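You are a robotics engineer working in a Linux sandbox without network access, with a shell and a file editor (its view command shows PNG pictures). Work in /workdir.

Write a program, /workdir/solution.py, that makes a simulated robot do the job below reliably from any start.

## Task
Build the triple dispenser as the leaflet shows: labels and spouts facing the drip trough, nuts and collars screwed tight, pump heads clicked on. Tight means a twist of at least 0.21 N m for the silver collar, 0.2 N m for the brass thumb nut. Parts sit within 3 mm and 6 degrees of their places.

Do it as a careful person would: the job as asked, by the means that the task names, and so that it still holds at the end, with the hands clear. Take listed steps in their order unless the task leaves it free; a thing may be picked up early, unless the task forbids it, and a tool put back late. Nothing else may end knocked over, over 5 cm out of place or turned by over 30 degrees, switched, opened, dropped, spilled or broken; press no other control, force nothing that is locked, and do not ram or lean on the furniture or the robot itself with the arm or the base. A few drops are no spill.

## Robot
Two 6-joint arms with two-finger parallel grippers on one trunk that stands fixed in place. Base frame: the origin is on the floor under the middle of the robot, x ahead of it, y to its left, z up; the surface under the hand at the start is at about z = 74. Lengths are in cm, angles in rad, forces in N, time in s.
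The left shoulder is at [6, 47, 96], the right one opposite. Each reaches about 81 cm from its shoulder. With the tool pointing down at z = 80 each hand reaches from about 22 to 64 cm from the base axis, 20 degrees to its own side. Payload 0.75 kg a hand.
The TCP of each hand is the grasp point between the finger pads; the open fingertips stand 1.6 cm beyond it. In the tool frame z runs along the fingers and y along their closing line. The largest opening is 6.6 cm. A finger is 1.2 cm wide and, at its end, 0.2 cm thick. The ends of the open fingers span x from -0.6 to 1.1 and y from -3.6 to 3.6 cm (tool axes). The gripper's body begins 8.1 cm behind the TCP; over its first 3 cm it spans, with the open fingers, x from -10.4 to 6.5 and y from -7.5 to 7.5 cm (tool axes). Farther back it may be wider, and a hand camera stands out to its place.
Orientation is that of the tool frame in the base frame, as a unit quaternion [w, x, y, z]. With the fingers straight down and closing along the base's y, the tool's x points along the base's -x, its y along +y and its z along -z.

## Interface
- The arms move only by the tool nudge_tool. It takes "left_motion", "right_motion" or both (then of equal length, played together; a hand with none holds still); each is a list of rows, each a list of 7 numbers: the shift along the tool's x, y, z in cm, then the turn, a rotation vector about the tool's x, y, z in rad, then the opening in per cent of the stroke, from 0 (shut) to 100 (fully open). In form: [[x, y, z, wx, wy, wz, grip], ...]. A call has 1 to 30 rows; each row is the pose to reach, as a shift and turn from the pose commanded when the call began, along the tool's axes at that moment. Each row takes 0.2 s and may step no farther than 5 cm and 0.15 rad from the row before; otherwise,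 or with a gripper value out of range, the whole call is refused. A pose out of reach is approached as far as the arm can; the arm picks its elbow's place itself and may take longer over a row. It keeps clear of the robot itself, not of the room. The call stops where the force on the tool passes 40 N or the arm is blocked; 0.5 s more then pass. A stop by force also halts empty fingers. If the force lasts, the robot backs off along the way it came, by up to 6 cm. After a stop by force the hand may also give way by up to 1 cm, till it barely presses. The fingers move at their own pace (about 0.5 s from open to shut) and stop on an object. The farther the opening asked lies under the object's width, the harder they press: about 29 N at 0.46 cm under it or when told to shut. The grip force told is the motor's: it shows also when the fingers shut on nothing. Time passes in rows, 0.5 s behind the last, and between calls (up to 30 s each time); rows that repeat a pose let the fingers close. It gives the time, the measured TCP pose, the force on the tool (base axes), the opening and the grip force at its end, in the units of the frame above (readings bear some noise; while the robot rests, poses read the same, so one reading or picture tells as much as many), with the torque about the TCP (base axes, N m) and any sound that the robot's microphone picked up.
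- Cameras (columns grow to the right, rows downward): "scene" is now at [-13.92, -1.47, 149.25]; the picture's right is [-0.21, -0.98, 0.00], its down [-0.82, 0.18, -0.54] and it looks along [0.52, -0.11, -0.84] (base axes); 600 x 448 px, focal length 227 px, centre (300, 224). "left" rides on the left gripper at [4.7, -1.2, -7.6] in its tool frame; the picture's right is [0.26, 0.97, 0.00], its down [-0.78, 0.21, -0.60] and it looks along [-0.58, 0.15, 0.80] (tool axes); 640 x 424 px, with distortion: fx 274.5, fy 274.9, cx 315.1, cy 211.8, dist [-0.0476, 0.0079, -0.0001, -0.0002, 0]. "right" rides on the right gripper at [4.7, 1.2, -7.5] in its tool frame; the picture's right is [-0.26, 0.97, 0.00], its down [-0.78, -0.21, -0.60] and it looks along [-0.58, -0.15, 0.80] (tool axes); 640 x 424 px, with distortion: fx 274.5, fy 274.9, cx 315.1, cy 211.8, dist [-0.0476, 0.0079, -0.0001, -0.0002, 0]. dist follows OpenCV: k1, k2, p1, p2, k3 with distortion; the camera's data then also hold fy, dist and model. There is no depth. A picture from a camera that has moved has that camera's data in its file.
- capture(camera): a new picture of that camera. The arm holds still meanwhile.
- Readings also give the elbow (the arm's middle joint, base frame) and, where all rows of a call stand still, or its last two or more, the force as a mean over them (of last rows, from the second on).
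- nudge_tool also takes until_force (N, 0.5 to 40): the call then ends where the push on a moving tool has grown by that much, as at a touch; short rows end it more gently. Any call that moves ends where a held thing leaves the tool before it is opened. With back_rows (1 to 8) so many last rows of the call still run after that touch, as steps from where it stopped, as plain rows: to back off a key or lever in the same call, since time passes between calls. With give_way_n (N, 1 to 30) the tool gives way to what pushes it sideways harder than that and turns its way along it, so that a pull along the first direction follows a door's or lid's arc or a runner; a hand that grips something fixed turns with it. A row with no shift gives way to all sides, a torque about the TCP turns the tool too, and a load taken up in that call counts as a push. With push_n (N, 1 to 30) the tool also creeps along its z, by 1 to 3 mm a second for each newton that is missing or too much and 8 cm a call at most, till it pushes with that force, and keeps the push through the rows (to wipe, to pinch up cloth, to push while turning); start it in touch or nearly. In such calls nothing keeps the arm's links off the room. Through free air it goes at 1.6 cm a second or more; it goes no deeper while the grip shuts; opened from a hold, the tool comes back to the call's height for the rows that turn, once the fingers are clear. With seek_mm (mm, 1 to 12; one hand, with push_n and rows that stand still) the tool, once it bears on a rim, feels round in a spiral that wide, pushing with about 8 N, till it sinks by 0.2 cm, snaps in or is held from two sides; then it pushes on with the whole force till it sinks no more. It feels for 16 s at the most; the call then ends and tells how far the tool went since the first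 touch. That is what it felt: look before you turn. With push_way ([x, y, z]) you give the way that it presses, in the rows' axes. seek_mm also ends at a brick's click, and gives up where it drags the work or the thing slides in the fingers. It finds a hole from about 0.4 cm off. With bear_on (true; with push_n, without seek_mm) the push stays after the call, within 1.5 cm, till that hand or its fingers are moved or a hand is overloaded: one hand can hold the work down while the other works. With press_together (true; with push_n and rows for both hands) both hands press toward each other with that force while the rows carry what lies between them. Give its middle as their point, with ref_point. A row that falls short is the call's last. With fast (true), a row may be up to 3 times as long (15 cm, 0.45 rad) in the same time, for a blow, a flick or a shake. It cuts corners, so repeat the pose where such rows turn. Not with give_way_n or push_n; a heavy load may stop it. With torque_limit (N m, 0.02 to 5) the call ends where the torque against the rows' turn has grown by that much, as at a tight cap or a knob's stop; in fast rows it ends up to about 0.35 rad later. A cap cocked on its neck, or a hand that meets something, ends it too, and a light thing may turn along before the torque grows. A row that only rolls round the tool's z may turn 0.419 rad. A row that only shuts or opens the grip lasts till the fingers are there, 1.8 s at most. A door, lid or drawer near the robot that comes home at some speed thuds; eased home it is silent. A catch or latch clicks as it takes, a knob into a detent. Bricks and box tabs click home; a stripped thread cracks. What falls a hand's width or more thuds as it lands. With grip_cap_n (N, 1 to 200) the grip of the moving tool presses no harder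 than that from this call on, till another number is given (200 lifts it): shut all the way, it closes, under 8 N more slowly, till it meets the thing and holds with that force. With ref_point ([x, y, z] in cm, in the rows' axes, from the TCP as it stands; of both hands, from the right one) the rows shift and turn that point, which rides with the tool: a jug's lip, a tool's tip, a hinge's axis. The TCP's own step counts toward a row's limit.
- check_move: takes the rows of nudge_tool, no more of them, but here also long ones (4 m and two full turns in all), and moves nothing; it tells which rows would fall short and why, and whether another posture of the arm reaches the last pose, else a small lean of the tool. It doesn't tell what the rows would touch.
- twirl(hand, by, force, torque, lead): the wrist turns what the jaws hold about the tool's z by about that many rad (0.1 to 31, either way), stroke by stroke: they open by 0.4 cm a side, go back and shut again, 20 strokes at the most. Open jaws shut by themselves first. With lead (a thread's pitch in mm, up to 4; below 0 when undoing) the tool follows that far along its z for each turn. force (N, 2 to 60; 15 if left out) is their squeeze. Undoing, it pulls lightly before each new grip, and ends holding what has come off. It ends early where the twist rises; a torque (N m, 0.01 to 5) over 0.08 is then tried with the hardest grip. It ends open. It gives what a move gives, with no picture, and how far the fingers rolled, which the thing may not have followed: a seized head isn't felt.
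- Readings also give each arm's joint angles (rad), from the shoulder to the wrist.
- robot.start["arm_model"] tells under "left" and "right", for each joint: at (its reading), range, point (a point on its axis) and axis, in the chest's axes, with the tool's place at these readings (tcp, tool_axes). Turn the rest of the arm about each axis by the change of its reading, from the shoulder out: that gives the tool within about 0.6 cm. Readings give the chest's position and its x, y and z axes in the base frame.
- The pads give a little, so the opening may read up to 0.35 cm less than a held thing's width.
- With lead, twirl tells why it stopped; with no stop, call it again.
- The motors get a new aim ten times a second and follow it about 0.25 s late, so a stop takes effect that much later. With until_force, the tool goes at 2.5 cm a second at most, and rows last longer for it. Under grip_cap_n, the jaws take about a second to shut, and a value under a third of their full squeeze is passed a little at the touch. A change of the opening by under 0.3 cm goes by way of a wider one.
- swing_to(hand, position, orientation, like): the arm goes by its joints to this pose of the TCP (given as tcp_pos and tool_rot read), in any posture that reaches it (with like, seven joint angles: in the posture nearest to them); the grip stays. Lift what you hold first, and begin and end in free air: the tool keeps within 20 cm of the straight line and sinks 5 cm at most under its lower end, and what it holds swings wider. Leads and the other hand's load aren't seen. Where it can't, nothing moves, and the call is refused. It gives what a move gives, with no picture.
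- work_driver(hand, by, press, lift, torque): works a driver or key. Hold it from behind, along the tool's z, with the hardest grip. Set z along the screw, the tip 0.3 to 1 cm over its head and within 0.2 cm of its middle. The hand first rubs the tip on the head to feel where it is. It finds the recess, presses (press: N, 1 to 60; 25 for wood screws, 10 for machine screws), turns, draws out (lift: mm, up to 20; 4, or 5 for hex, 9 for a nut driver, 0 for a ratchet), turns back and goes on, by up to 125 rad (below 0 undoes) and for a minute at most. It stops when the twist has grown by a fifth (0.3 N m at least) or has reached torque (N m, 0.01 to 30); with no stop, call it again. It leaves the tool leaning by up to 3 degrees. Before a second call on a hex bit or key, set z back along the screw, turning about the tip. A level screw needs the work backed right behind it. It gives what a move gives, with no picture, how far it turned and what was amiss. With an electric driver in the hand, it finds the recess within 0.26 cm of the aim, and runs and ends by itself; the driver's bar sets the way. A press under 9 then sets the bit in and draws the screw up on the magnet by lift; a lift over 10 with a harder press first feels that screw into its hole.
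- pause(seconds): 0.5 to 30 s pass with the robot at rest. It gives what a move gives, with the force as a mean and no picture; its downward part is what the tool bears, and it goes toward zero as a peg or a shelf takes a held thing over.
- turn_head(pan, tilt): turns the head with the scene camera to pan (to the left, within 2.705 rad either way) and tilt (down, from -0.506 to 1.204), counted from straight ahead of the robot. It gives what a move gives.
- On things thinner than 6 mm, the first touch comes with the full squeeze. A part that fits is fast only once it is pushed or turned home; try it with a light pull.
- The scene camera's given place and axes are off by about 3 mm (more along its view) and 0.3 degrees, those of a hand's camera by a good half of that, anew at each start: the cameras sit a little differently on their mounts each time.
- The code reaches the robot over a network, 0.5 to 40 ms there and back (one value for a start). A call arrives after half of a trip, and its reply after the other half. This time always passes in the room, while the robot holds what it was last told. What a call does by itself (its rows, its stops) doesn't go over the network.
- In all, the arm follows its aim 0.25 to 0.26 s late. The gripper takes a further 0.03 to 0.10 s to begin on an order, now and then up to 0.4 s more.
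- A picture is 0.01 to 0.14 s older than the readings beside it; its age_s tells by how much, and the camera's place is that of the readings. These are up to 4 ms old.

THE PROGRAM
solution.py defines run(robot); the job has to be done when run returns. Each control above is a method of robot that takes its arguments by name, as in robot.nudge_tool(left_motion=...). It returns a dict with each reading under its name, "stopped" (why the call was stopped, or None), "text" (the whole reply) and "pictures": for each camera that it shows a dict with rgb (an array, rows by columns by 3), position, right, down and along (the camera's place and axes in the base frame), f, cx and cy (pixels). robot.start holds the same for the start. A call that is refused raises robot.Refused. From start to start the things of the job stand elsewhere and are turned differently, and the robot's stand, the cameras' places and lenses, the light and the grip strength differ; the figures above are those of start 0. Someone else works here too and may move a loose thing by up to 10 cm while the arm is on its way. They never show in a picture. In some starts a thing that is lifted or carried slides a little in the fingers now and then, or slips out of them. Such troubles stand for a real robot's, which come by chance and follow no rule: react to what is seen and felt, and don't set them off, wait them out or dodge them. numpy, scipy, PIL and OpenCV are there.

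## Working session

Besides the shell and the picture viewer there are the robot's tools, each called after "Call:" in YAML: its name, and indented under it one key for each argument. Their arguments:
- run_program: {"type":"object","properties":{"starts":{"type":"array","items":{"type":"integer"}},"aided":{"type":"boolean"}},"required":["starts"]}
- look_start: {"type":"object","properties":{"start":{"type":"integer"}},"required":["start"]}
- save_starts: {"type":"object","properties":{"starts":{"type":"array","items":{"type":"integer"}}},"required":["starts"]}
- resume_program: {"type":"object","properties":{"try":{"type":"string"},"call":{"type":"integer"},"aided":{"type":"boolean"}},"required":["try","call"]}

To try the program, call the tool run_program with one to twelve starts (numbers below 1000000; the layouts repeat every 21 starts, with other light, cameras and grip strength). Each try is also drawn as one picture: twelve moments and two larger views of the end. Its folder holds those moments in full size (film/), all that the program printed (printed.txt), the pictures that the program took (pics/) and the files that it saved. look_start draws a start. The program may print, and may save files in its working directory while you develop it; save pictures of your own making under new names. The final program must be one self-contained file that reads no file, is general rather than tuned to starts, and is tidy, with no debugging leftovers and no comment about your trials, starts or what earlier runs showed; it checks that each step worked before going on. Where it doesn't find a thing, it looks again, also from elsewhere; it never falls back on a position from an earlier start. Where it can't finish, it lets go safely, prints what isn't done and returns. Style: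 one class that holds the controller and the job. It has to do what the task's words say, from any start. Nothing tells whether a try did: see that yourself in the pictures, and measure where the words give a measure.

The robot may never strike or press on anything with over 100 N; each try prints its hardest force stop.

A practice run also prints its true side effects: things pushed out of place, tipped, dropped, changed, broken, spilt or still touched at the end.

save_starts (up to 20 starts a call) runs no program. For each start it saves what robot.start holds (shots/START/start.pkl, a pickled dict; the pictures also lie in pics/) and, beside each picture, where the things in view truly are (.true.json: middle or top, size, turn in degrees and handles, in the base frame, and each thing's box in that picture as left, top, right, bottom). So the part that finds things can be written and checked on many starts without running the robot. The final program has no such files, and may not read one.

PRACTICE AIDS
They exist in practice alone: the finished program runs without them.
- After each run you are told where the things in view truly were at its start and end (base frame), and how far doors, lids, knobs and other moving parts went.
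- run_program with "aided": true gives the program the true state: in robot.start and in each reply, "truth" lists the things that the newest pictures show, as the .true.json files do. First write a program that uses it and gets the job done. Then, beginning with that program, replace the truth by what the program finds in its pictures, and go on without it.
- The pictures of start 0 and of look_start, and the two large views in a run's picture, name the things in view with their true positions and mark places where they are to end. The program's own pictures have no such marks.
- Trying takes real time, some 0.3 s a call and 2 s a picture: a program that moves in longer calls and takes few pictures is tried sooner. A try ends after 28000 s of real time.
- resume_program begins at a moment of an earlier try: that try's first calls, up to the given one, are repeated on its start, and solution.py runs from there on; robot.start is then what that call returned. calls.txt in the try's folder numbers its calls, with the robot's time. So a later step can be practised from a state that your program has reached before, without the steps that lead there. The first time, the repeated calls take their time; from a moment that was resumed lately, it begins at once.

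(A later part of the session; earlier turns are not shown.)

```bash
cd /workdir && cat src/l_job.py exp/dev.py exp/r4.py lg.sh
```

```text
    # -------------------------------------------------------------- the job

    def persist(self, action, *args):
        """Tries an action anew after each trouble."""
        for left in range(5, -1, -1):
            try:
                while self.lost:
                    self.seek(self.lost[0], [self.view])
                return action(*args)
            except Trouble as trouble:
                self.recover(trouble)
                if not left:
                    raise

    def recover(self, trouble):
        """Takes the hands away from what they were at."""
        for hand in HANDS:
            if self.world.load(hand) is None and self.grip[hand] == 0:
                self.set_grip(hand, self.world.readings[hand].width + 1.0)
            if hand != self.watching and self.world.tool(hand)[2, 3] < TABLE + 22:
                self.rise(hand, HOVER)

    def rack_home(self):
        """Where the rack has to stand for the arms to reach all its seats from straight above."""
        yaw = np.copysign(np.pi / 2, yaw_of(self.world.place(self.rack)))
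        for x in np.arange(35, 41, 0.5):
            home = standing(x, np.sqrt(55.3 ** 2 - (x - 6) ** 2) - 54, yaw) @ pose((0, -ROW, 0))
            if self.world.from_edge(apply(home, self.rack.shape.skin)[:, :2]).min() > 2.5:
                break
        return home

    def in_the_way(self, thing, lane, margin):
        """The things on the table that a thing would come near on a lane."""
        world = self.world
        room = Room(world, None, world.parts, [(thing.shape, T) for T in lane[1:]])
        return [part for part in world.parts if part is not thing and part.parent is None
                and room.distance(apply(world.place(part), part.shape.skin), table=False).min() < margin]

    def shove(self, thing, home, margin=1.5):
        """Clears a lane and slides a big thing along it."""
        for _ in range(12):
            T = self.world.place(thing)
            way = gap(T, home)
            if norm(way[:2]) < 1.3 and abs(way[5]) < 0.12:
                return
            lane = [stepped(T, way * share) for share in np.linspace(0, 1, 7)]
            blocking = [part for part in self.in_the_way(thing, lane, margin) if part.name not in FURNITURE + ("bar",)]
            if blocking:
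                part = max(blocking, key=lambda part: part.shape.box[1][2])
                self.put_by(part, ["right"] if part.name in ("collar", "head") else HANDS, [(thing.shape, at) for at in lane])
            else:
                self.drag(thing, lane)
        raise Trouble(f"the {thing.name} does not get to its place")

    def uncover(self, part):
        """Slides the pumps' stand a little aside if it keeps the hands from a part."""
        world, stand = self.world, self.world.named("stand")[0]

        def effort(T):
            local, stand.local = stand.local, T
            cost = best_hold(holds_of(part.kind), [self.source(part)])[0]
            stand.local = local
            return min(cost, 20)

        if effort(stand.local) > 6 and norm(gap(stand.local, world.place(part))[:2]) < 22:
            options = []
            for angle in np.radians(np.arange(0, 360, 30)):
                T = shifted(self.stand_at, (3.6 * np.cos(angle), 3.6 * np.sin(angle), 0))
                blocking = self.in_the_way(stand, [T, T], 0.6)
                if not any(thing is part or thing.name in FURNITURE for thing in blocking):
                    options.append((effort(T) + len(blocking), T))
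            cost, T = min(options, key=lambda option: option[0], default=(np.inf, None))
            if cost < effort(stand.local) - 2:
                self.shove(stand, T, 0.6)

    def drag(self, thing, lane):
        """Slides a thing along a lane, as far as one hand can."""
        world, source = self.world, self.source(thing)
        for count in (7, 4, 2):
            hold = best_hold(holds_of(thing.kind), [source] + [Station(world, thing, [T], picking=True) for T in lane[1:count]])[1]
            if hold is not None:
                break
        else:
            raise Trouble(f"the {thing.name} is out of reach")
        self.grasp(thing, hold, source, False)
        hand, tools = hold.hand, [shifted(T, 0.2 * UP) @ inv(thing.local) for T in lane[1:count]]
        self.follow(hand, tools, 0.5, False, until_force=30)
        for _ in range(2):
            miss = gap(world.tool(hand), tools[-1]) * (1, 1, 0, 0, 0, 1)
            if norm(miss[:2]) > 0.7 or abs(miss[5]) > 0.06:
                beyond = miss * min(0.7, 1.2 / norm(miss[:2]))
                self.follow(hand, [stepped(tools[-1], beyond)], 0.4, False, until_force=30)
        now = world.place(thing)
        self.release(thing, standing(*now[:2, 3], yaw_of(now)))
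        self.rise(hand)
        self.grip[hand] = 100.0
        self.rise(hand, 7.0)
        world.loosen(thing, (0.5, 0.5, 0, 0, 0, 0.1))
        self.check(hand, thing)

    def fit(self, part, seat):
        if part.parent is not seat.parent:
            self.heard = ""
            if part.parent not in HANDS:
                self.fetch(part, seat)
            self.insert(part, seat)
        if seat.thread:
            self.screw(part, seat)
        part.fitted = True

    def fill(self, name, seats):
        """Fits the parts of a name into the seats, pairing them from right to left."""
        world = self.world
        parts = sorted(world.named(name), key=lambda part: world.place(part)[1, 3])
        for part, seat in zip(parts, sorted(seats, key=lambda seat: self.seat_of(seat)[1, 3])):
            self.persist(self.fit, part, seat)

    def build(self):
        world = self.world
        views = self.survey()
        for shift in (-4, 4):
            if self.take_stock(views):
                views += [view for hand in HANDS for view in self.sweep(hand, world.parts, shift)]
            else:
                break
        self.assemble()

    def assemble(self):
        world, rack = self.world, self.rack
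        bottles, deck = [world.named(name)[0] for name in BOTTLES], PLATE + SLEEVE + BAR
        self.stand_at = world.place(world.named("stand")[0])
        self.persist(self.shove, rack, self.rack_home())
        self.fill("trough", [Seat(rack, (0, GUTTER, POCKET), [PLATE - POCKET])])
        self.fill("grid", [Seat(world.named("trough")[0], (0, 0, 0.28), [2.27])])
        pockets = [Seat(rack, (k * PITCH, ROW, POCKET), [PLATE - POCKET]) for k in (-1, 0, 1)]
        for name, seat in sorted(zip(BOTTLES, pockets), key=lambda pair: self.seat_of(pair[1])[1, 3]):
            self.fill(name, [seat])
        self.fill("sleeve", [Seat(rack, (x, ROW, PLATE), [ROD_TOP - PLATE]) for x in (-ROD, ROD)])
        self.fill("bar", [Seat(rack, (0, ROW, deck - BAR), [POCKET + BOTTLE - deck + BAR, ROD_TOP - deck + BAR])])
        self.fill("nut", [Seat(rack, (x, ROW, deck), [ROD_TOP - deck], 0.7, 0.14) for x in (-ROD, ROD)])
        self.fill("pump", [Seat(bottle, (0, 0, BOTTLE - FLANGE), [FLANGE, 2.55]) for bottle in bottles])
        self.fill("collar", [Seat(bottle, (0, 0, 11.2), [4.75, 3.1, 1.55], 0.9, 0.4) for bottle in bottles])
        self.fill("head", [Seat(bottle, (0, 0, 14.95), [1.0], clicks=True) for bottle in bottles])
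import pickle,time,os,traceback,re
NAME={'dispenser rack':'rack','shampoo bottle':'shampoo','white pump':'pump','conditioner bottle':'conditioner','body wash bottle':'body wash','spacer sleeve':'sleeve','lock bar':'bar','drip trough':'trough','drip grid':'grid','silver collar':'collar','black pump head':'head','brass thumb nut':'nut'}
cv2.setNumThreads(1)
def f1(v,n=1): return '['+' '.join(f'{x:.{n}f}' for x in np.ravel(v))+']'
class Spy:
    def __init__(s,robot,owner): s.r=robot;s.o=owner;s.start=robot.start;s.n=0;s.clock=0;s.truth=None;s.Refused=robot.Refused;s.seen=set()
    def __getattr__(s,k):
        f=getattr(s.r,k)
        def g(**a):
            s.n+=1;r=f(**a);s.clock=r.get('clock',s.clock);s.truth=r.get('truth',s.truth) if k=='capture' else s.truth;s.reply=r
            t=r.get('text','');h='left' if 'left_motion' in a else 'right'
            snd=[l for l in t.splitlines() if l.startswith('heard')]
            opt={x:y for x,y in a.items() if 'motion' not in x}
            if k=='nudge_tool' and (r.get('stopped') or snd or 'torque_limit' in a or 'seek_mm' in a):
                st=r.get('stopped') or '';key=re.sub(r'[\d.]+','',st)
                if key in s.seen: st=re.sub(r'stopped in row (\d+) \(\w+ hand\): (.{0,18}).*',r'r\1 \2',st)
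                s.seen.add(key)
                s.o.say('     !',*[f'{x[:3]}={y}' for x,y in opt.items()],f"/{len(a[h+'_motion'])}",st,*snd,'F',f1(r[h+'_ft_force'],0),f"M{r[h+'_wrist_torque'][2]:.2f}")
            elif k!='nudge_tool' and (r.get('stopped') or snd): s.o.say('     !',k,r.get('stopped'),*snd)
            if k=='twirl' or a.get('seek_mm'): s.o.say('  TEXT',[l for l in t.splitlines() if not l.startswith(('left_','right_','chest','head','clock'))])
            return r
        return g
class Dev(Builder):
    def __init__(s,robot):
        s.f=open('log.txt','w');s.plays=[];s.k=0;s.step='';s.short=[];s.shots=[]
        super().__init__(robot);s.robot=Spy(robot,s)
    def say(s,*a): print(f'{s.robot.clock:5.0f} c{s.robot.n}',*a,file=s.f,flush=True)
    def state(s):
        W=s.world;ix=lambda p:W.parts.index(p) if isinstance(p,Part) else p
        return dict(mean=W.mean,cov=W.cov,table=W.table,parts=[(p.name,p.slot,ix(p.parent),p.local,p.faces,p.fitted,p.grip and p.kind.grips.index(p.grip)) for p in W.parts],aim=s.aim,grip=s.grip,learned=s.learned,rd={h:vars(r) for h,r in W.readings.items()},n=s.robot.n,lost=[ix(p) for p in s.lost])
    def play(s,hand,aims,**o):
        a0,q0=s.aim[hand],s.joints(hand);r=super().play(hand,aims,**o);h=s.world.load(hand)
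        s.plays.append(dict(h=hand,n=s.robot.n,t=s.robot.clock,a0=joints_for(hand,a0),q0=q0,aims=[joints_for(hand,T) for T in aims],q=s.joints(hand),stop=r['stopped'],load=h and h.name,step=s.step,f=s.world.readings[hand].force,o=o,fn=[x.name for x in traceback.extract_stack()[-8:-1]]));return r
    def mark(s,name):
        pickle.dump(s.plays,open('plays.pkl','wb'))
        pickle.dump(s.state(),open(f'state{s.robot.n}.pkl','wb'));s.say('==',name)
    def true_of(s,p):
        T=s.world.place(p);c=[]
        for t in s.robot.truth or []:
            if NAME.get(t['name'])==p.name:
                X=standing(*t['centre'][:2],np.radians(t['yaw']),t['foot_top_z'][0])@pose((0,1.7*(p.name=='head'),0));c.append((norm(gap(T,X)[:3]),X))
        c=[x for x in c if x[0]<4 or len(s.world.named(p.name))==1]
        return min(c,key=lambda a:a[0])[1] if c else None
    def err(s,p):
        X=s.true_of(p)
        if X is None: return '-'
        T=s.world.place(p);return f1((T-X)[:3,3],2)+(f'{np.degrees(wrap(yaw_of(T)-yaw_of(X),2*np.pi/p.kind.alike)):.0f}' if p.kind.alike else '')
    def capture(s,camera):
        r=s.robot.capture(camera=camera);s.k+=1;s.pic=r['pictures'][camera]
        if os.path.exists('/workdir/KEEP'): pickle.dump(dict(h=camera,pic={**s.pic,'rgb':cv2.imencode('.png',s.pic['rgb'])[1]},truth=r.get('truth'),state=s.state()),open(f'shot{s.k}.pkl','wb'))
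        return s.world.view(s.pic,camera)
    def overlay(s,v,text):
        W=s.world;im=np.ascontiguousarray(v.rgb[...,::-1])
        for p in W.parts:
            px=outline(v,p.shape,W.place(p))[1]
            if len(px): px=outline(v,p.shape,W.place(p),W.blockers(v,p))[1]
            for x,y in px.round().astype(int): im[y,x]=(0,255,0) if p.parent in HANDS else (0,0,255)
        cv2.putText(im,f'{s.k} {text}',(4,418),0,.6,(0,255,255),2);cv2.imwrite(f'o{s.k:03}.jpg',im,[1,92])
    def look(s,hand,part=None):
        ok=super().look(hand,part);W=s.world;h=W.load(hand) or W.load(other(hand));p=h or part;seat=getattr(s,'seat',None)
        s.say(f'   #{s.k}',hand[0],'' if ok else 'NOT SEEN',p and p.name,p and s.err(p),*(['rack',s.err(s.rack)] if s.robot.truth else []),*([s.off(h,seat)] if h and seat else []),*([f'h {s.height(s.thing,seat):.2f}'] if s.step.startswith('screw') else []))
        s.overlay(s.view,f'{s.step}');return ok
    def grasp(s,part,hold,source,*a):
        s.seat=None;s.step='grasp '+part.name;s.say('grasp',part.name,hold.hand,hold.pitch,part.kind.grips.index(hold.grip),f'{hold.cost:.1f}',f1(s.world.place(part)[:3,3]));super().grasp(part,hold,source,*a);s.say('  in',f1(apply(part.local,part.grip.spot),2))
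    def set_grip(s,hand,w,*a):
        r=super().set_grip(hand,w,*a)
        if w==0: s.say('  width',r,s.robot.reply[hand+'_gripper_force'])
        return r
    def set_down(s,part,poses): s.step='down '+part.name;super().set_down(part,poses);s.say('down',part.name,f1(s.world.place(part)[:3,3]));s.short.append('>'+part.name[:2])
    def off(s,part,seat): T=s.world.place(part);g=gap(s.goal_for(part,s.seat_of(seat))@part.local,T);return f1(g[:3],2)+f1(np.degrees(g[3:]))
    def insert(s,part,seat): s.seat=seat;s.step='insert '+part.name;super().insert(part,seat)
    def screw(s,part,seat): s.seat=seat;s.thing=part;s.step='screw '+part.name;s.mark(s.step);super().screw(part,seat)
    def roll(s,hand,to,*a,**o):
        q=s.joints(hand)[5];r=super().roll(hand,to,*a,**o)
        if o: s.say(f'  rolled {s.joints(hand)[5]-q:.2f}')
        return r
    def relax(s,hand): s.F=s.world.readings[hand].force;super().relax(hand)
    def lower(s,part,T,height,*a,**o):
        r=super().lower(part,T,height,*a,**o);F=s.world.readings[part.parent].force;s.say(f'  lower {height:.2f}',s.off(part,s.seat) if s.seat else f'{s.world.place(part)[2,3]-T[2,3]:.2f}','F',f1(F,0),*(['TOUCH',f1(s.F,0)] if r else []));return r
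    def wiggle(s,part,seat,*a): super().wiggle(part,seat,*a);s.say('  wiggle',*a,s.off(part,seat));s.short.append('~')
    def seek(s,part,*a): s.mark('seek '+part.name);s.short.append('seek:'+part.name);super().seek(part,*a);s.say('  found',f1(s.world.place(part)[:3,3]),s.err(part))
    def label_known(s,b): f=f1(b.faces);k=super().label_known(b);s.say('label',b.name,f,k);return k
    def watch(s,hand,*a): super().watch(hand,*a);s.watching or s.say('NO WITNESS')
    def recover(s,t): s.say('TROUBLE',t);s.short.append(f'<{t}>');super().recover(t)
    def fit(s,part,seat): s.mark('fit '+part.name);super().fit(part,seat);s.short.append(part.name[:2])
    def drag(s,p,lane): s.mark('drag to '+f1(lane[-1][:2,3]));super().drag(p,lane);s.say('dragged',f1(s.world.place(p)[:2,3]),f'{np.degrees(yaw_of(s.world.place(p))):.0f}');s.short.append('D')
    def assemble(s):
        s.mark('assemble');pickle.dump([(p.name,s.world.place(p),p.faces) for p in s.world.parts]+[('table',s.world.table,0)],open('world.pkl','wb'));super().assemble()
def guarded(b,f):
    t=time.time()
    try: f()
    except Trouble as e: b.short.append(f'FAIL {e}');b.say('FAIL',e)
    except Exception: b.short.append(traceback.format_exc()[-500:]);b.say(traceback.format_exc())
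    b.mark('end');print(*b.short,f'| real {time.time()-t:.0f} cpu {time.process_time():.0f}')
def run(robot):
    b=Dev(robot);guarded(b,b.build)
def steps(b):
    b.take_stock(b.survey());b.mark('stock');W=b.world;rack=b.rack
    pickle.dump([(p.name,W.place(p),p.faces) for p in W.parts]+[('table',W.table,0)],open('world.pkl','wb'))
    def t(f,*a):
        try: f(*a)
        except Trouble as e:
            b.say('FAIL',e);b.short.append('FAIL '+str(e))
            b.lost.clear()
            for h in HANDS:
                if W.load(h): p=W.load(h);b.release(p,W.place(p));b.rise(h)
    b.stand_at=W.place(W.named('stand')[0]);deck=11.2
    b.persist(b.shove,rack,b.rack_home())
    pockets=[Seat(rack,(k*PITCH,ROW,POCKET),[PLATE-POCKET]) for k in(-1,0,1)]
    name,seat=min(zip(BOTTLES,pockets),key=lambda pr:b.seat_of(pr[1])[1,3]);bottle=W.named(name)[0]
    t(b.fill,name,[seat])
    t(b.fill,"sleeve",[Seat(rack,(x,ROW,PLATE),[ROD_TOP-PLATE]) for x in(-ROD,ROD)])
    t(b.fill,"bar",[Seat(rack,(0,ROW,deck-BAR),[POCKET+BOTTLE-deck+BAR,ROD_TOP-deck+BAR])])
    t(b.fill,"nut",[min([Seat(rack,(x,ROW,deck),[ROD_TOP-deck],.7,.14) for x in(-ROD,ROD)],key=lambda s:b.seat_of(s)[1,3])])
    t(b.fill,"pump",[Seat(bottle,(0,0,BOTTLE-FLANGE),[FLANGE,2.55])])
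    t(b.fill,"collar",[Seat(bottle,(0,0,11.2),[4.75,3.1,1.55],.9,.4)])
    t(b.fill,"head",[Seat(bottle,(0,0,14.95),[1.0],clicks=True)])
def run(robot):
    b=Dev(robot);guarded(b,lambda:steps(b))
#!/bin/bash
# lg.sh run_start [from-pattern] [n]
sed 's/\b0\././g;s/  */ /g;s/(the readings.*//;s/; the commanded.*//' runs/$1/log.txt | awk -v p="$2" 'p==""||$0~p{f=1} f' | cut -c1-${W:-140} | head -${3:-40}
```

```bash
cd /workdir && W=170 ./lg.sh 015_start2 "fit nut" 150
```

```text
 679 c368 == fit nut
 679 c368 grasp nut left 14 0 .7 [26.4 28.1 74.0]
 686 c370 #79 l nut - rack [-.25 .22 .00]1
 689 c372 #80 l nut - rack [-.25 .22 .00]1
 696 c378 TROUBLE the fingers do not get around the nut
 697 c379 == fit nut
 697 c379 grasp nut left 14 0 .7 [26.5 28.2 74.0]
 701 c381 #81 l nut - rack [-.26 .22 .00]1
 704 c383 #82 l nut - rack [-.26 .22 .00]1
 710 c389 TROUBLE the fingers do not get around the nut
 712 c390 == fit nut
 712 c390 grasp nut left 14 0 .7 [26.5 28.3 74.0]
 716 c392 #83 l nut - rack [-.26 .22 .00]1
 719 c394 #84 l nut - rack [-.26 .22 .00]1
 726 c400 TROUBLE the fingers do not get around the nut
 727 c401 == fit nut
 727 c401 grasp nut left 14 0 .7 [26.5 28.4 74.0]
 734 c403 #85 l nut - rack [-.26 .22 .00]1
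 737 c405 #86 l nut - rack [-.26 .22 .00]1
 745 c411 TROUBLE the fingers do not get around the nut
 746 c412 == fit nut
 746 c412 grasp nut left 14 0 .7 [26.2 28.3 74.0]
 750 c414 #87 l nut - rack [-.26 .23 .00]1
 753 c416 #88 l nut - rack [-.26 .23 .00]1
 760 c422 TROUBLE the fingers do not get around the nut
 762 c423 == fit nut
 762 c423 grasp nut left 14 0 .7 [26.1 28.3 74.0]
 766 c425 #89 l nut - rack [-.26 .23 .00]1
 769 c427 #90 l nut - rack [-.26 .23 .00]1
 776 c433 TROUBLE the fingers do not get around the nut
 778 c434 FAIL the fingers do not get around the nut
 778 c434 == fit pump
 778 c434 grasp pump right 0 0 .0 [55.5 -25.1 75.2]
 781 c436 #91 r pump [-.20 .45 .12] rack [-.26 .23 .00]1
 784 c438 #92 r pump [-.19 .48 .12] rack [-.26 .23 .00]1
 787 c440 width 1.26 32.7
 790 c441 in [.18 .00 .80]
 796 c444 #93 l pump [-.22 .42 -.01] rack [-.26 .28 .00]1 [-.30 .08 10.55][-.1 .2 -.0]
 796 c445 #94 r pump [.05 .66 .01] rack [-.29 .25 .00]1 [.00 .35 10.57][1.4 -1.1 -.0]
 805 c451 #95 l pump [-.36 .31 -.13] rack [-.29 .29 .00]1 [-.31 -.05 9.63][-.7 .6 -.0]
 805 c452 #96 r pump [-.20 .35 -.03] rack [-.30 .27 .00]1 [-.24 .02 9.63][-.6 .3 -.0]
 810 c455 #97 r pump [.07 .61 -.07] rack [-.30 .27 .00]1 [.22 .18 10.29][1.0 -1.4 -.0]
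 815 c458 lower 8.90 [-.03 .14 9.17][.3 -.2 -.0] F [0 0 2]
 817 c459 lower 8.50 [.01 -.03 8.63][-.0 -.2 .0] F [0 1 1]
 820 c460 lower 3.25 [-.13 .21 3.43][.2 .0 .0] F [0 -0 2]
 820 c461 #98 l pump [-.09 .49 .12] rack [-.29 .26 .00]1 [-.15 .17 3.57][.3 -.2 -.0]
 820 c462 #99 r pump [-.02 .54 .17] rack [-.28 .24 .00]1 [-.09 .24 3.53][.4 -.6 -.0]
 827 c467 #100 l pump [-.04 .43 .18] rack [-.28 .26 .00]1 [.00 .01 3.14][-.2 -.9 .0]
 827 c468 #101 r pump [-.04 .42 .22] rack [-.27 .25 .00]1 [-.01 .01 3.18][-.4 -.8 .0]
 832 c469 lower 1.90 [.06 .08 1.98][-.1 .0 -.0] F [0 1 1]
 833 c470 lower .60 [.05 .04 .72][.1 -.1 -.0] F [1 0 1]
 836 c472 lower -.35 [.18 .25 .01][.4 -.4 -.0] F [-0 -2 4] TOUCH [0 -0 11]
 840 c476 #102 r pump [-.22 .26 .16] rack [-.27 .25 .01]1
 840 c476 == fit collar
 840 c476 grasp collar right 7 0 .3 [64.1 -35.1 74.0]
 846 c478 #103 r collar - rack [-.27 .25 .01]1
 848 c480 #104 r collar - rack [-.27 .25 .01]1
 854 c485 width 3.22 33.6
 856 c486 in [-.10 -.00 .39]
 861 c488 #105 l collar - rack [-.26 .26 .01]1 [-.06 .36 6.04][.3 -1.3 -.0]
 861 c489 #106 r collar - rack [-.28 .27 .01]1 [-.07 .30 6.07][-.1 -1.8 -.0]
 866 c492 #107 l collar - rack [-.28 .29 .01]1 [-.02 .00 5.18][.4 -.4 .0]
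 866 c493 #108 r collar - rack [-.29 .29 .01]1 [-.03 .03 5.29][.2 -.7 -.0]
 871 c494 lower 4.10 [-.19 -.01 4.17][.1 .2 .0] F [0 0 1]
 871 c495 #109 l collar - rack [-.28 .28 .01]1 [-.19 .01 4.11][.0 .2 .0]
 871 c496 #110 r collar - rack [-.27 .28 .01]1 [-.25 -.06 4.11][-.2 -.2 -.0]
 880 c502 #111 l collar - rack [-.29 .28 .01]1 [.02 -.01 3.61][-.2 -.6 -.0]
 880 c503 #112 r collar - rack [-.27 .29 .01]1 [.03 .04 3.69][-.4 -.2 -.0]
 884 c504 lower 2.45 [-.07 .14 2.52][.2 .0 .0] F [-1 0 2]
 884 c505 #113 l collar - rack [-.29 .28 .01]1 [-.09 .14 2.49][.1 .1 .0]
 884 c506 #114 r collar - rack [-.28 .29 .01]1 [-.16 .08 2.46][-.4 .3 .0]
 890 c510 #115 l collar - rack [-.28 .28 .01]1 [.05 .04 2.09][.3 -.5 .0]
 890 c511 #116 r collar - rack [-.28 .30 .01]1 [.06 .02 2.17][-.2 -.2 -.0]
 895 c512 lower .98 [-.09 .05 .97][.3 .0 .0] F [0 -0 4]
 897 c514 lower .55 [.13 .18 .94][.7 -.7 .0] F [0 1 4] TOUCH [-2 -4 8]
 902 c518 #117 r collar - rack [-.28 .29 .01]1
 902 c518 == screw collar
 909 c520 #118 r None None rack [-.28 .30 .01]1 h .93
 913 c522 #119 l rack [-.27 .34 .01]1 rack [-.27 .34 .01]1 h .92
 913 c523 #120 r None None rack [-.27 .34 .01]1 h .93
 917 c524 width 3.33 9.4
 922 c526 ! tor=.1 /14 F [0 0 4] M0.06
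 922 c526 rolled 5.50
 928 c530 #121 l rack [-.27 .33 .01]1 rack [-.27 .33 .01]1 h .55
 928 c531 #122 r None None rack [-.27 .33 .01]1 h .59
 934 c534 width 3.23 9.6
 941 c536 ! tor=.1 /14 F [-2 -2 1] M0.03
 941 c536 rolled 5.49
 946 c540 #123 l rack [-.28 .29 .01]1 rack [-.28 .29 .01]1 h .16
 946 c541 #124 r None None rack [-.28 .31 .01]1 h .25
 952 c543 width 3.34 9.6
 956 c545 ! tor=.1 /14 stopped in row 6 (right hand): the torque grew by the amount asked
 956 c545 rolled 2.06
 960 c549 #125 l rack [-.28 .28 .01]1 rack [-.28 .28 .01]1 h .07
 960 c550 #126 r None None rack [-.28 .30 .01]1 h .16
 969 c556 width 3.2 32.8
 972 c558 ! tor=.3 /29 stopped in row 6 (right hand): the held thing left the tool
 972 c558 rolled .31
 975 c562 #127 l rack [-.37 .38 .01]1 rack [-.37 .38 .01]1 h .15
 975 c563 #128 r None None rack [-.38 .37 .01]1 h .13
 986 c570 width 3.14 32.7
 988 c572 ! tor=.3 /29 r3 the held thing lef F [2 2 2] M-.02
 988 c572 rolled .14
 992 c576 #129 l rack [-.38 .40 .02]1 rack [-.38 .40 .02]1 h .11
 992 c577 #130 r None None rack [-.38 .41 .02]1 h .12
 992 c577 == fit head
 992 c577 grasp head right 0 0 .0 [41.5 -39.8 74.0]
 1002 c580 #131 r head [-.09 .40 -.03]0 rack [-.39 .41 .02]1
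 1005 c582 #132 r head [-.09 .40 -.03]0 rack [-.38 .41 .02]1
 1011 c589 width 2.14 33.5
 1013 c590 in [-.02 -.00 .32]
 1018 c592 lower 1.70 [.18 .11 1.81][.4 -.3 -.2] F [-0 0 1]
 1018 c593 #133 l head [-.13 .37 .05]1 rack [-.39 .42 .02]1 [.24 .11 1.89][1.7 -2.7 -.5]
 1018 c594 #134 r head [-.18 .45 .19]1 rack [-.37 .42 .02]0 [.19 .20 1.94][2.7 -2.6 -.4]
 1025 c599 #135 l head [-.26 .44 .01]1 rack [-.38 .41 .02]1 [.00 -.01 1.46][.5 -1.1 -.4]
 1025 c600 #136 r head [-.29 .43 .10]1 rack [-.37 .41 .02]0 [-.02 -.01 1.54][.4 .0 -.8]
 1029 c602 #137 r head [-.33 .42 .04]0 rack [-.36 .41 .02]0 [-.05 .01 1.58][.7 .4 -.0]
 1032 c603 lower .35 [.14 .11 .55][.5 -.5 .2] F [0 0 1]
 1034 c604 lower -.05 [.07 .15 .16][.5 -.3 -.2] F [0 0 1]
 1036 c605 ! unt=16.37994427699814 /4 heard: snap F [-1 1 5] M-.03
 1036 c606 lower -.35 [.15 .20 -.01][.5 -.5 .4] F [0 1 0] TOUCH [-1 1 5]
 1040 c610 #138 r head [-.29 .35 .06]0 rack [-.35 .40 .02]0
 1040 c610 == end
```

```bash
cd /workdir && for s in 10 12 18 6; do echo "=== $s"; sed 's/\b0\././g;s/  */ /g;s/rack \[[^]]*\]-\?[0-9]*//g' runs/015_start$s/log.txt | awk '/== screw/{f=1} /== fit/{f=0} f' | grep -v ' l *h\| r *h\|l None\|r None' | cut -c1-150 | head -70; done
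```

```text
=== 10
 628 c352 == screw nut
 653 c364 width 2.53 9.5
 656 c366 ! tor=.1 /14 stopped in row 5 (right hand): the torque grew by the amount asked; the commanded pose is now the measured one F [0 1 4] M0.00
 656 c366 rolled 1.57
 671 c378 width 2.41 32.8
 678 c380 ! tor=.3 /29 F [-2 -5 -0] M0.06
 678 c380 rolled 1.99
 689 c389 width 2.49 9.9
 692 c391 ! tor=.1 /14 stopped in row 6 (right hand): the held thing left the tool; the commanded pose is now the measured one F [1 0 0] M0.00
 692 c391 rolled 1.76
 706 c403 width 2.41 33.2
 713 c405 ! tor=.3 /29 F [-4 -7 0] M0.02
 713 c405 rolled 1.99
 727 c417 width 2.49 10.2
 730 c419 ! tor=.1 /14 r6 the held thing lef F [0 1 0] M0.00
 730 c419 rolled 1.78
 741 c428 width 2.42 33.8
 748 c430 ! tor=.3 /29 F [-3 -4 0] M0.03
 748 c430 rolled 2.00
 762 c441 width 2.49 10.4
 767 c443 ! tor=.1 /14 F [0 -1 -0] M0.06
 767 c443 rolled 5.52
 780 c452 width 2.52 9.5
 782 c454 ! tor=.1 /14 r5 the held thing lef F [-1 -0 -0] M0.00
 782 c454 rolled 1.50
 797 c466 width 2.44 33.4
 804 c468 ! tor=.3 /29 F [-2 -4 -1] M0.04
 804 c468 rolled 1.99
 819 c480 width .03 11.1
 819 c480 TROUBLE the nut was not caught on its thread
 822 c482 == screw nut
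 833 c492 width 2.49 10.2
 836 c494 ! tor=.1 /14 r5 the held thing lef F [-1 -1 -0] M-.01
 836 c494 rolled 1.38
 848 c504 width 2.41 32.8
 855 c506 ! tor=.3 /29 F [-4 -6 -0] M0.03
 855 c506 rolled 2.00
 871 c518 width 2.42 9.5
 872 c519 ! unt=30 /1 r1 the held thing lef F [1 -1 2] M-.03
 876 c520 ! tor=.1 /14 F [-1 1 0] M0.04
 876 c520 rolled 5.51
 892 c532 width 2.48 10.0
 894 c534 ! tor=.1 /14 r7 the held thing lef F [-1 0 1] M0.02
 894 c534 rolled 1.78
 905 c543 width 2.38 33.2
 912 c545 ! tor=.3 /29 F [-3 -5 1] M0.06
 912 c545 rolled 1.99
 926 c557 width 2.47 10.0
 929 c559 ! tor=.1 /14 r6 the held thing lef F [0 0 0] M0.03
 929 c559 rolled 1.58
 942 c570 width 2.43 33.1
 949 c572 ! tor=.3 /29 F [-4 -4 -1] M0.06
 949 c572 rolled 1.99
 961 c582 width 2.46 10.4
 964 c584 ! tor=.1 /14 r6 the held thing lef F [-1 -2 -1] M-.02
 964 c584 rolled 1.65
 979 c596 width .01 25.5
 979 c596 TROUBLE the nut was not caught on its thread
 981 c598 == screw nut
 995 c609 width 2.44 9.8
 998 c611 ! tor=.1 /14 r6 the torque grew by F [0 -0 -1] M-.01
 998 c611 rolled 1.59
 1010 c621 width 2.39 32.7
 1017 c623 ! tor=.3 /29 F [-4 -4 -1] M0.07
 1017 c623 rolled 1.99
 1029 c633 width 2.51 9.8
 1031 c635 ! tor=.1 /14 r7 the held thing lef F [-2 -1 -1] M-.04
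 1031 c635 rolled 2.31
 1046 c647 width 2.4 32.7
 1053 c649 ! tor=.3 /29 F [-1 -2 0] M0.07
=== 12
 1102 c555 == screw collar
 1121 c564 width 3.34 9.5
 1127 c566 ! tor=.1 /14 F [0 0 1] M0.04
 1127 c566 rolled 5.48
 1138 c573 width 3.24 9.8
 1144 c575 ! tor=.1 /14 F [-1 -2 2] M0.01
 1144 c575 rolled 5.49
 1154 c583 width 3.34 10.2
 1158 c585 ! tor=.1 /14 stopped in row 8 (right hand): the torque grew by the amount asked; the commanded pose is now the measured one F [-1 -2 2] M-.
 1158 c585 rolled 2.27
 1170 c595 width 3.28 33.3
 1171 c597 ! tor=.3 /29 r4 the torque grew by F [-1 -1 0] M-.01
 1171 c597 rolled .07
 1185 c609 width 3.17 33.0
 1186 c611 ! tor=.3 /29 r1 the held thing lef F [1 0 -0] M-.01
 1186 c611 rolled -.00
=== 18
 668 c356 == screw nut
 684 c363 width 2.52 11.6
 690 c365 ! tor=.1 /14 F [1 1 0] M0.03
 690 c365 rolled 5.49
 706 c376 width 2.54 11.2
 710 c378 ! tor=.1 /14 F [2 2 -0] M0.04
 710 c378 rolled 5.49
 721 c385 width 2.52 10.9
 726 c387 ! tor=.1 /14 F [-0 0 -0] M0.02
 726 c387 rolled 5.50
 740 c396 width 2.53 10.7
 744 c398 ! tor=.1 /14 F [3 2 -5] M0.00
 744 c398 rolled 5.49
 758 c408 width 2.54 12.0
 762 c410 ! tor=.1 /14 F [-1 -1 1] M0.02
 762 c410 rolled 5.48
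 775 c419 width 2.52 11.1
 780 c421 ! tor=.1 /14 F [-2 -2 1] M0.00
 780 c421 rolled 5.50
 792 c429 width 2.47 12.0
 796 c431 ! tor=.1 /14 F [0 -0 2] M0.11
 796 c431 rolled 5.49
 808 c439 width 2.54 10.7
 812 c441 ! tor=.1 /14 stopped in row 8 (right hand): the held thing left the tool; the commanded pose is now the measured one F [-1 -0 -0] M-.02
 812 c441 rolled 2.62
 825 c450 width 2.4 23.9
 826 c451 ! unt=30 /1 r1 the held thing lef F [-1 -1 0] M-.02
 832 c452 ! tor=.3 /29 F [-1 -0 -1] M0.02
 832 c452 rolled 1.99
 845 c462 width 2.5 10.1
 848 c464 ! tor=.1 /14 r8 the held thing lef F [-0 1 0] M0.01
 848 c464 rolled 2.36
 863 c476 width 2.46 24.5
 867 c478 ! tor=.3 /29 r11 the held thing lef F [0 -0 -0] M-.02
 867 c478 rolled .59
 878 c487 width 2.46 24.0
 884 c489 ! tor=.3 /29 r19 the held thing lef F [-1 -0 -1] M0.00
 884 c489 rolled 1.20
 1019 c578 == screw collar
 1034 c584 width 3.29 11.3
 1040 c586 ! tor=.1 /14 F [-0 -0 2] M0.07
 1040 c586 rolled 5.49
 1052 c594 width 3.33 11.1
 1057 c596 ! tor=.1 /14 F [0 -1 1] M0.03
 1057 c596 rolled 5.48
 1068 c603 width 3.25 10.6
 1071 c605 ! tor=.1 /14 stopped in row 7 (right hand): the torque grew by the amount asked; the commanded pose is now the measured one F [-1 0 -0] M-.
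 1071 c605 rolled 2.02
 1072 c606 ! /1 r1 the held thing lef F [1 2 0] M-.01
 1072 c606 TROUBLE the right arm was stopped in row 1 (right hand): the held thing left the tool; the commanded pose is now the measured one
 1074 c608 == screw collar
 1098 c617 width 3.33 11.0
 1101 c619 ! tor=.1 /14 r6 the held thing lef F [-1 -1 -1] M0.01
 1101 c619 rolled 1.67
 1114 c631 width 3.33 23.5
 1117 c633 ! tor=.3 /29 r7 the torque grew by F [2 3 -0] M-.01
 1117 c633 rolled .34
 1128 c642 width 3.32 24.5
 1132 c644 ! tor=.3 /29 r10 the torque grew by F [3 2 1] M0.08
 1132 c644 rolled .51
=== 6
 896 c495 == screw nut
 911 c501 width 2.48 10.4
 916 c503 ! tor=.1 /14 F [-2 -1 -1] M0.05
 916 c503 rolled 5.48
 926 c510 width 2.54 9.4
 932 c512 ! tor=.1 /14 F [2 2 0] M0.01
 932 c512 rolled 5.50
 945 c521 width 2.54 10.2
 951 c523 ! tor=.1 /14 F [1 0 0] M0.00
 951 c523 rolled 5.49
 963 c531 width 2.54 10.1
 968 c533 ! tor=.1 /14 F [-2 -1 1] M-.01
 968 c533 rolled 5.48
 979 c540 width 2.54 9.5
 982 c542 ! tor=.1 /14 stopped in row 5 (right hand): the torque grew by the amount asked; the commanded pose is now the measured one F [1 0 2] M-.05
 982 c542 rolled 1.49
 993 c552 width 2.4 32.6
 997 c554 ! tor=.3 /29 stopped in row 13 (right hand): the held thing left the tool; the commanded pose is now the measured one F [-0 0 1] M0.05
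 997 c554 rolled .74
 1012 c566 width 2.45 33.2
 1019 c568 ! tor=.3 /29 F [-2 -2 -1] M0.09
 1019 c568 rolled 1.99
 1035 c580 width .01 16.6
 1035 c580 TROUBLE the nut was not caught on its thread
 1038 c582 == screw nut
 1051 c592 width 2.49 10.0
 1056 c594 ! tor=.1 /14 F [-0 -1 2] M0.03
 1056 c594 rolled 5.49
 1068 c603 width 2.49 10.1
 1074 c605 ! tor=.1 /14 F [2 1 -0] M-.02
 1074 c605 rolled 5.50
 1085 c612 width 2.55 9.5
 1089 c614 ! tor=.1 /14 r9 the torque grew by F [-1 1 0] M-.06
 1089 c614 rolled 3.21
 1100 c623 width 2.42 32.8
 1105 c625 ! tor=.3 /29 r10 the torque grew by F [2 2 1] M-.17
 1105 c625 rolled .53
 1116 c635 width 2.45 33.1
 1122 c637 ! tor=.3 /29 r14 the held thing lef F [0 -1 -0] M0.01
 1122 c637 rolled .85
 1290 c750 == screw collar
 1305 c756 width 3.25 9.3
 1309 c758 ! tor=.1 /14 F [-1 0 3] M-.04
 1309 c758 rolled 5.50
 1320 c765 width 3.35 9.9
 1325 c767 ! tor=.1 /14 F [0 -2 2] M0.01
 1325 c767 rolled 5.49
 1336 c774 width 3.29 9.3
 1339 c776 ! tor=.1 /14 r7 the torque grew by F [-1 -0 -1] M-.15
 1339 c776 rolled 2.06
 1353 c788 width 3.18 33.4
 1357 c790 ! tor=.3 /29 r13 the held thing lef F [-0 -2 -1] M-.02
 1357 c790 rolled .74
 1368 c798 width 3.24 32.5
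 1370 c800 ! tor=.3 /29 r4 the torque grew by F [-1 -0 -1] M0.05
 1370 c800 rolled .14
```

```bash
cd /workdir && W=150 ./lg.sh 015_start10 "fit nut" 60; cat ov.py
```

```text
 553 c307 == fit nut
 553 c307 grasp nut right 35 0 2.8 [27.2 20.7 74.1]
 566 c310 #71 r nut - rack [.37 -.01 .02]0
 569 c312 #72 r nut - rack [.37 -.01 .02]0
 578 c319 width 2.43 33.4
 579 c320 in [-.30 -.00 1.43]
 589 c323 lower 2.00 [-.08 -.18 2.24][-.2 .2 -.0] F [-0 -0 2]
 589 c324 #73 l nut - rack [.48 -.08 .02]0 [-.28 -.12 2.29][-.4 .8 -.0]
 589 c325 #74 r nut - rack [.43 -.03 .02]0 [-.26 -.19 2.27][-.5 2.1 -.0]
 598 c332 #75 l nut - rack [.45 -.06 .02]0 [-.20 -.05 2.02][-.5 1.1 -.0]
 598 c333 #76 r nut - rack [.44 -.04 .02]0 [-.14 -.06 2.09][-.5 .8 -.0]
 606 c339 #77 r nut - rack [.42 -.04 .02]0 [-.12 -.12 1.91][-1.0 1.0 -.0]
 612 c343 lower .75 [-.07 .12 1.35][-.1 .1 -.0] F [-0 -2 -0] TOUCH [-4 -4 11]
 619 c344 wiggle .25 [-.07 .04 1.02][-.1 .3 -.0]
 621 c346 lower .75 [-.07 .04 .98][-.3 .4 -.0] F [1 -1 0] TOUCH [-5 -5 6]
 623 c347 ! unt=14.0 /4 r4 the force on the t F [-1 0 3] M-.08
 623 c348 lower .35 [-.03 .05 .98][-.0 -.2 .0] F [-6 -6 5] TOUCH [-1 0 3]
 628 c352 #78 r nut - rack [.39 -.04 .02]-0
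 628 c352 == screw nut
 641 c356 #79 r None None rack [.37 -.05 .02]0 h .80
 645 c358 #80 l rack [.37 -.07 .02]0 rack [.37 -.07 .02]0 h .80
 645 c359 #81 r None None rack [.38 -.07 .02]-0 h .79
 653 c364 width 2.53 9.5
 656 c366 ! tor=.1 /14 stopped in row 5 (right hand): the torque grew by the amount asked
 656 c366 rolled 1.57
 661 c370 #82 l rack [.33 -.13 .02]0 rack [.33 -.13 .02]0 h .76
 661 c371 #83 r None None rack [.35 -.12 .02]-0 h .75
 671 c378 width 2.41 32.8
 678 c380 ! tor=.3 /29 F [-2 -5 -0] M0.06
 678 c380 rolled 1.99
 682 c384 #84 l rack [.44 -.06 .02]-1 rack [.44 -.06 .02]-1 h .71
 682 c385 #85 r None None rack [.38 -.06 .02]-1 h .74
 689 c389 width 2.49 9.9
 692 c391 ! tor=.1 /14 stopped in row 6 (right hand): the held thing left the tool
 692 c391 rolled 1.76
 696 c395 #86 l rack [.40 -.11 .02]-0 rack [.40 -.11 .02]-0 h .70
 696 c396 #87 r None None rack [.39 -.10 .02]-0 h .60
 706 c403 width 2.41 33.2
 713 c405 ! tor=.3 /29 F [-4 -7 0] M0.02
 713 c405 rolled 1.99
 717 c409 #88 l rack [.42 -.08 .03]-1 rack [.42 -.08 .03]-1 h .56
 717 c410 #89 r None None rack [.39 -.11 .02]-1 h .59
 727 c417 width 2.49 10.2
 730 c419 ! tor=.1 /14 r6 the held thing lef F [0 1 0] M0.00
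 730 c419 rolled 1.78
 733 c423 #90 l rack [.40 -.15 .02]-0 rack [.40 -.15 .02]-0 h .55
 733 c424 #91 r None None rack [.39 -.15 .02]-0 h .49
 741 c428 width 2.42 33.8
 748 c430 ! tor=.3 /29 F [-3 -4 0] M0.03
 748 c430 rolled 2.00
 752 c434 #92 l rack [.41 -.03 .03]-1 rack [.41 -.03 .03]-1 h .45
 752 c435 #93 r None None rack [.39 -.04 .02]-1 h .50
 762 c441 width 2.49 10.4
 767 c443 ! tor=.1 /14 F [0 -1 -0] M0.06
 767 c443 rolled 5.52
 772 c447 #94 l rack [.45 -.07 .03]-0 rack [.45 -.07 .03]-0 h .38
 772 c448 #95 r None None rack [.42 -.08 .02]-0 h .48
 780 c452 width 2.52 9.5
 782 c454 ! tor=.1 /14 r5 the held thing lef F [-1 -0 -0] M0.00
 782 c454 rolled 1.50
import sys,cv2,numpy as np
# ov.py run ids... [cols=3] [scale=1]
a=[x for x in sys.argv[1:] if '=' not in x];o=dict(x.split('=') for x in sys.argv[1:] if '=' in x);c=int(o.get('cols',3));sc=float(o.get('scale',1));ims=[];run=None
for x in a:
    if 'start' in x: run=x;continue
    im=cv2.imread(f'runs/{run}/o{int(x):03}.jpg')
    if 'crop' in o: x0,y0,x1,y1=map(int,o['crop'].split(','));im=im[y0:y1,x0:x1]
    ims.append(cv2.resize(im,None,fx=sc,fy=sc,interpolation=cv2.INTER_AREA if sc<1 else cv2.INTER_CUBIC))
ims+=[0*ims[0]]*(-len(ims)%c)
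cv2.imwrite('v/a.png',np.vstack([np.hstack(ims[i:i+c]) for i in range(0,len(ims),c)]))
```

```bash
cd /workdir && python3 ov.py 015_start10 77 78 80 81 82 83 84 85 94 95 98 99 cols=3 scale=0.8
```

```text
(no output)
```

View /workdir/v/a.png

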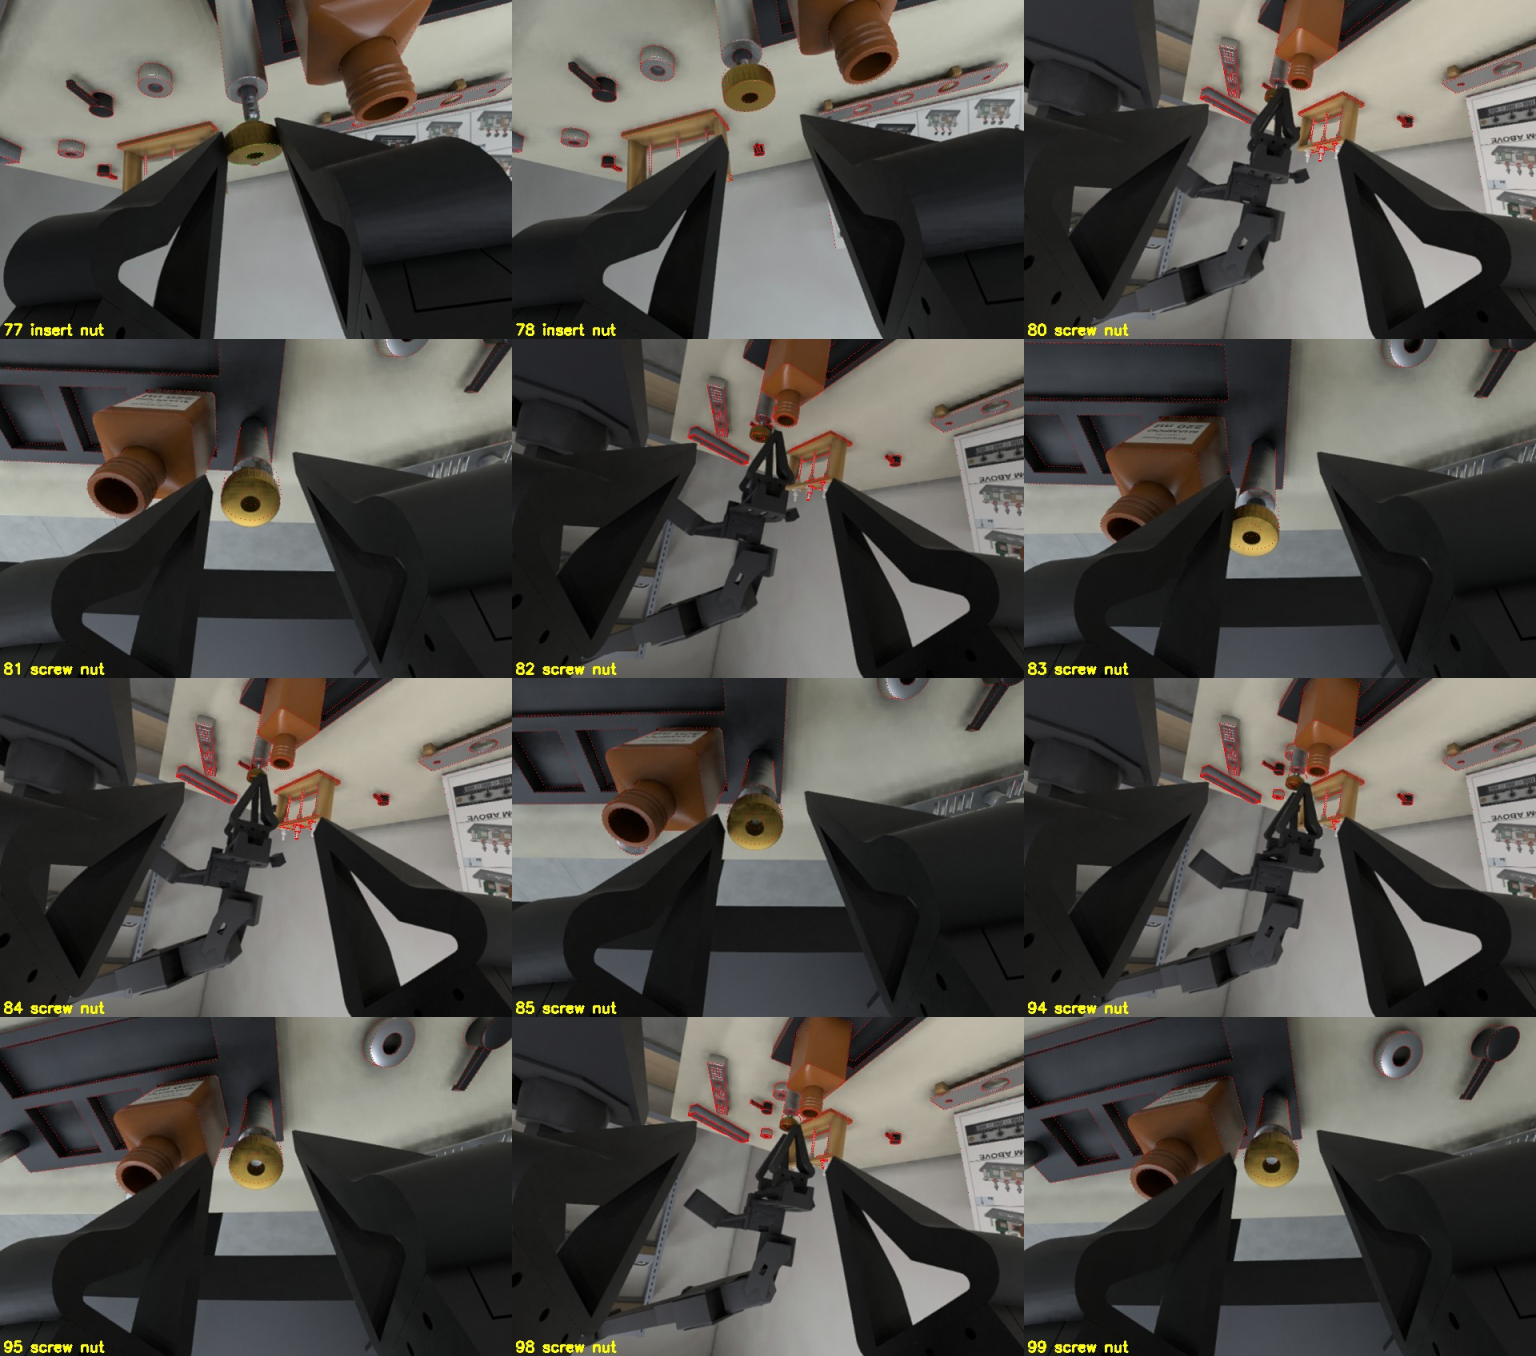

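```bash
cd /workdir && python3 ov.py 015_start10 81 83 85 87 89 91 93 95 97 99 101 103 cols=4 scale=2.5 crop=230,110,380,250
```

```text
(no output)
```

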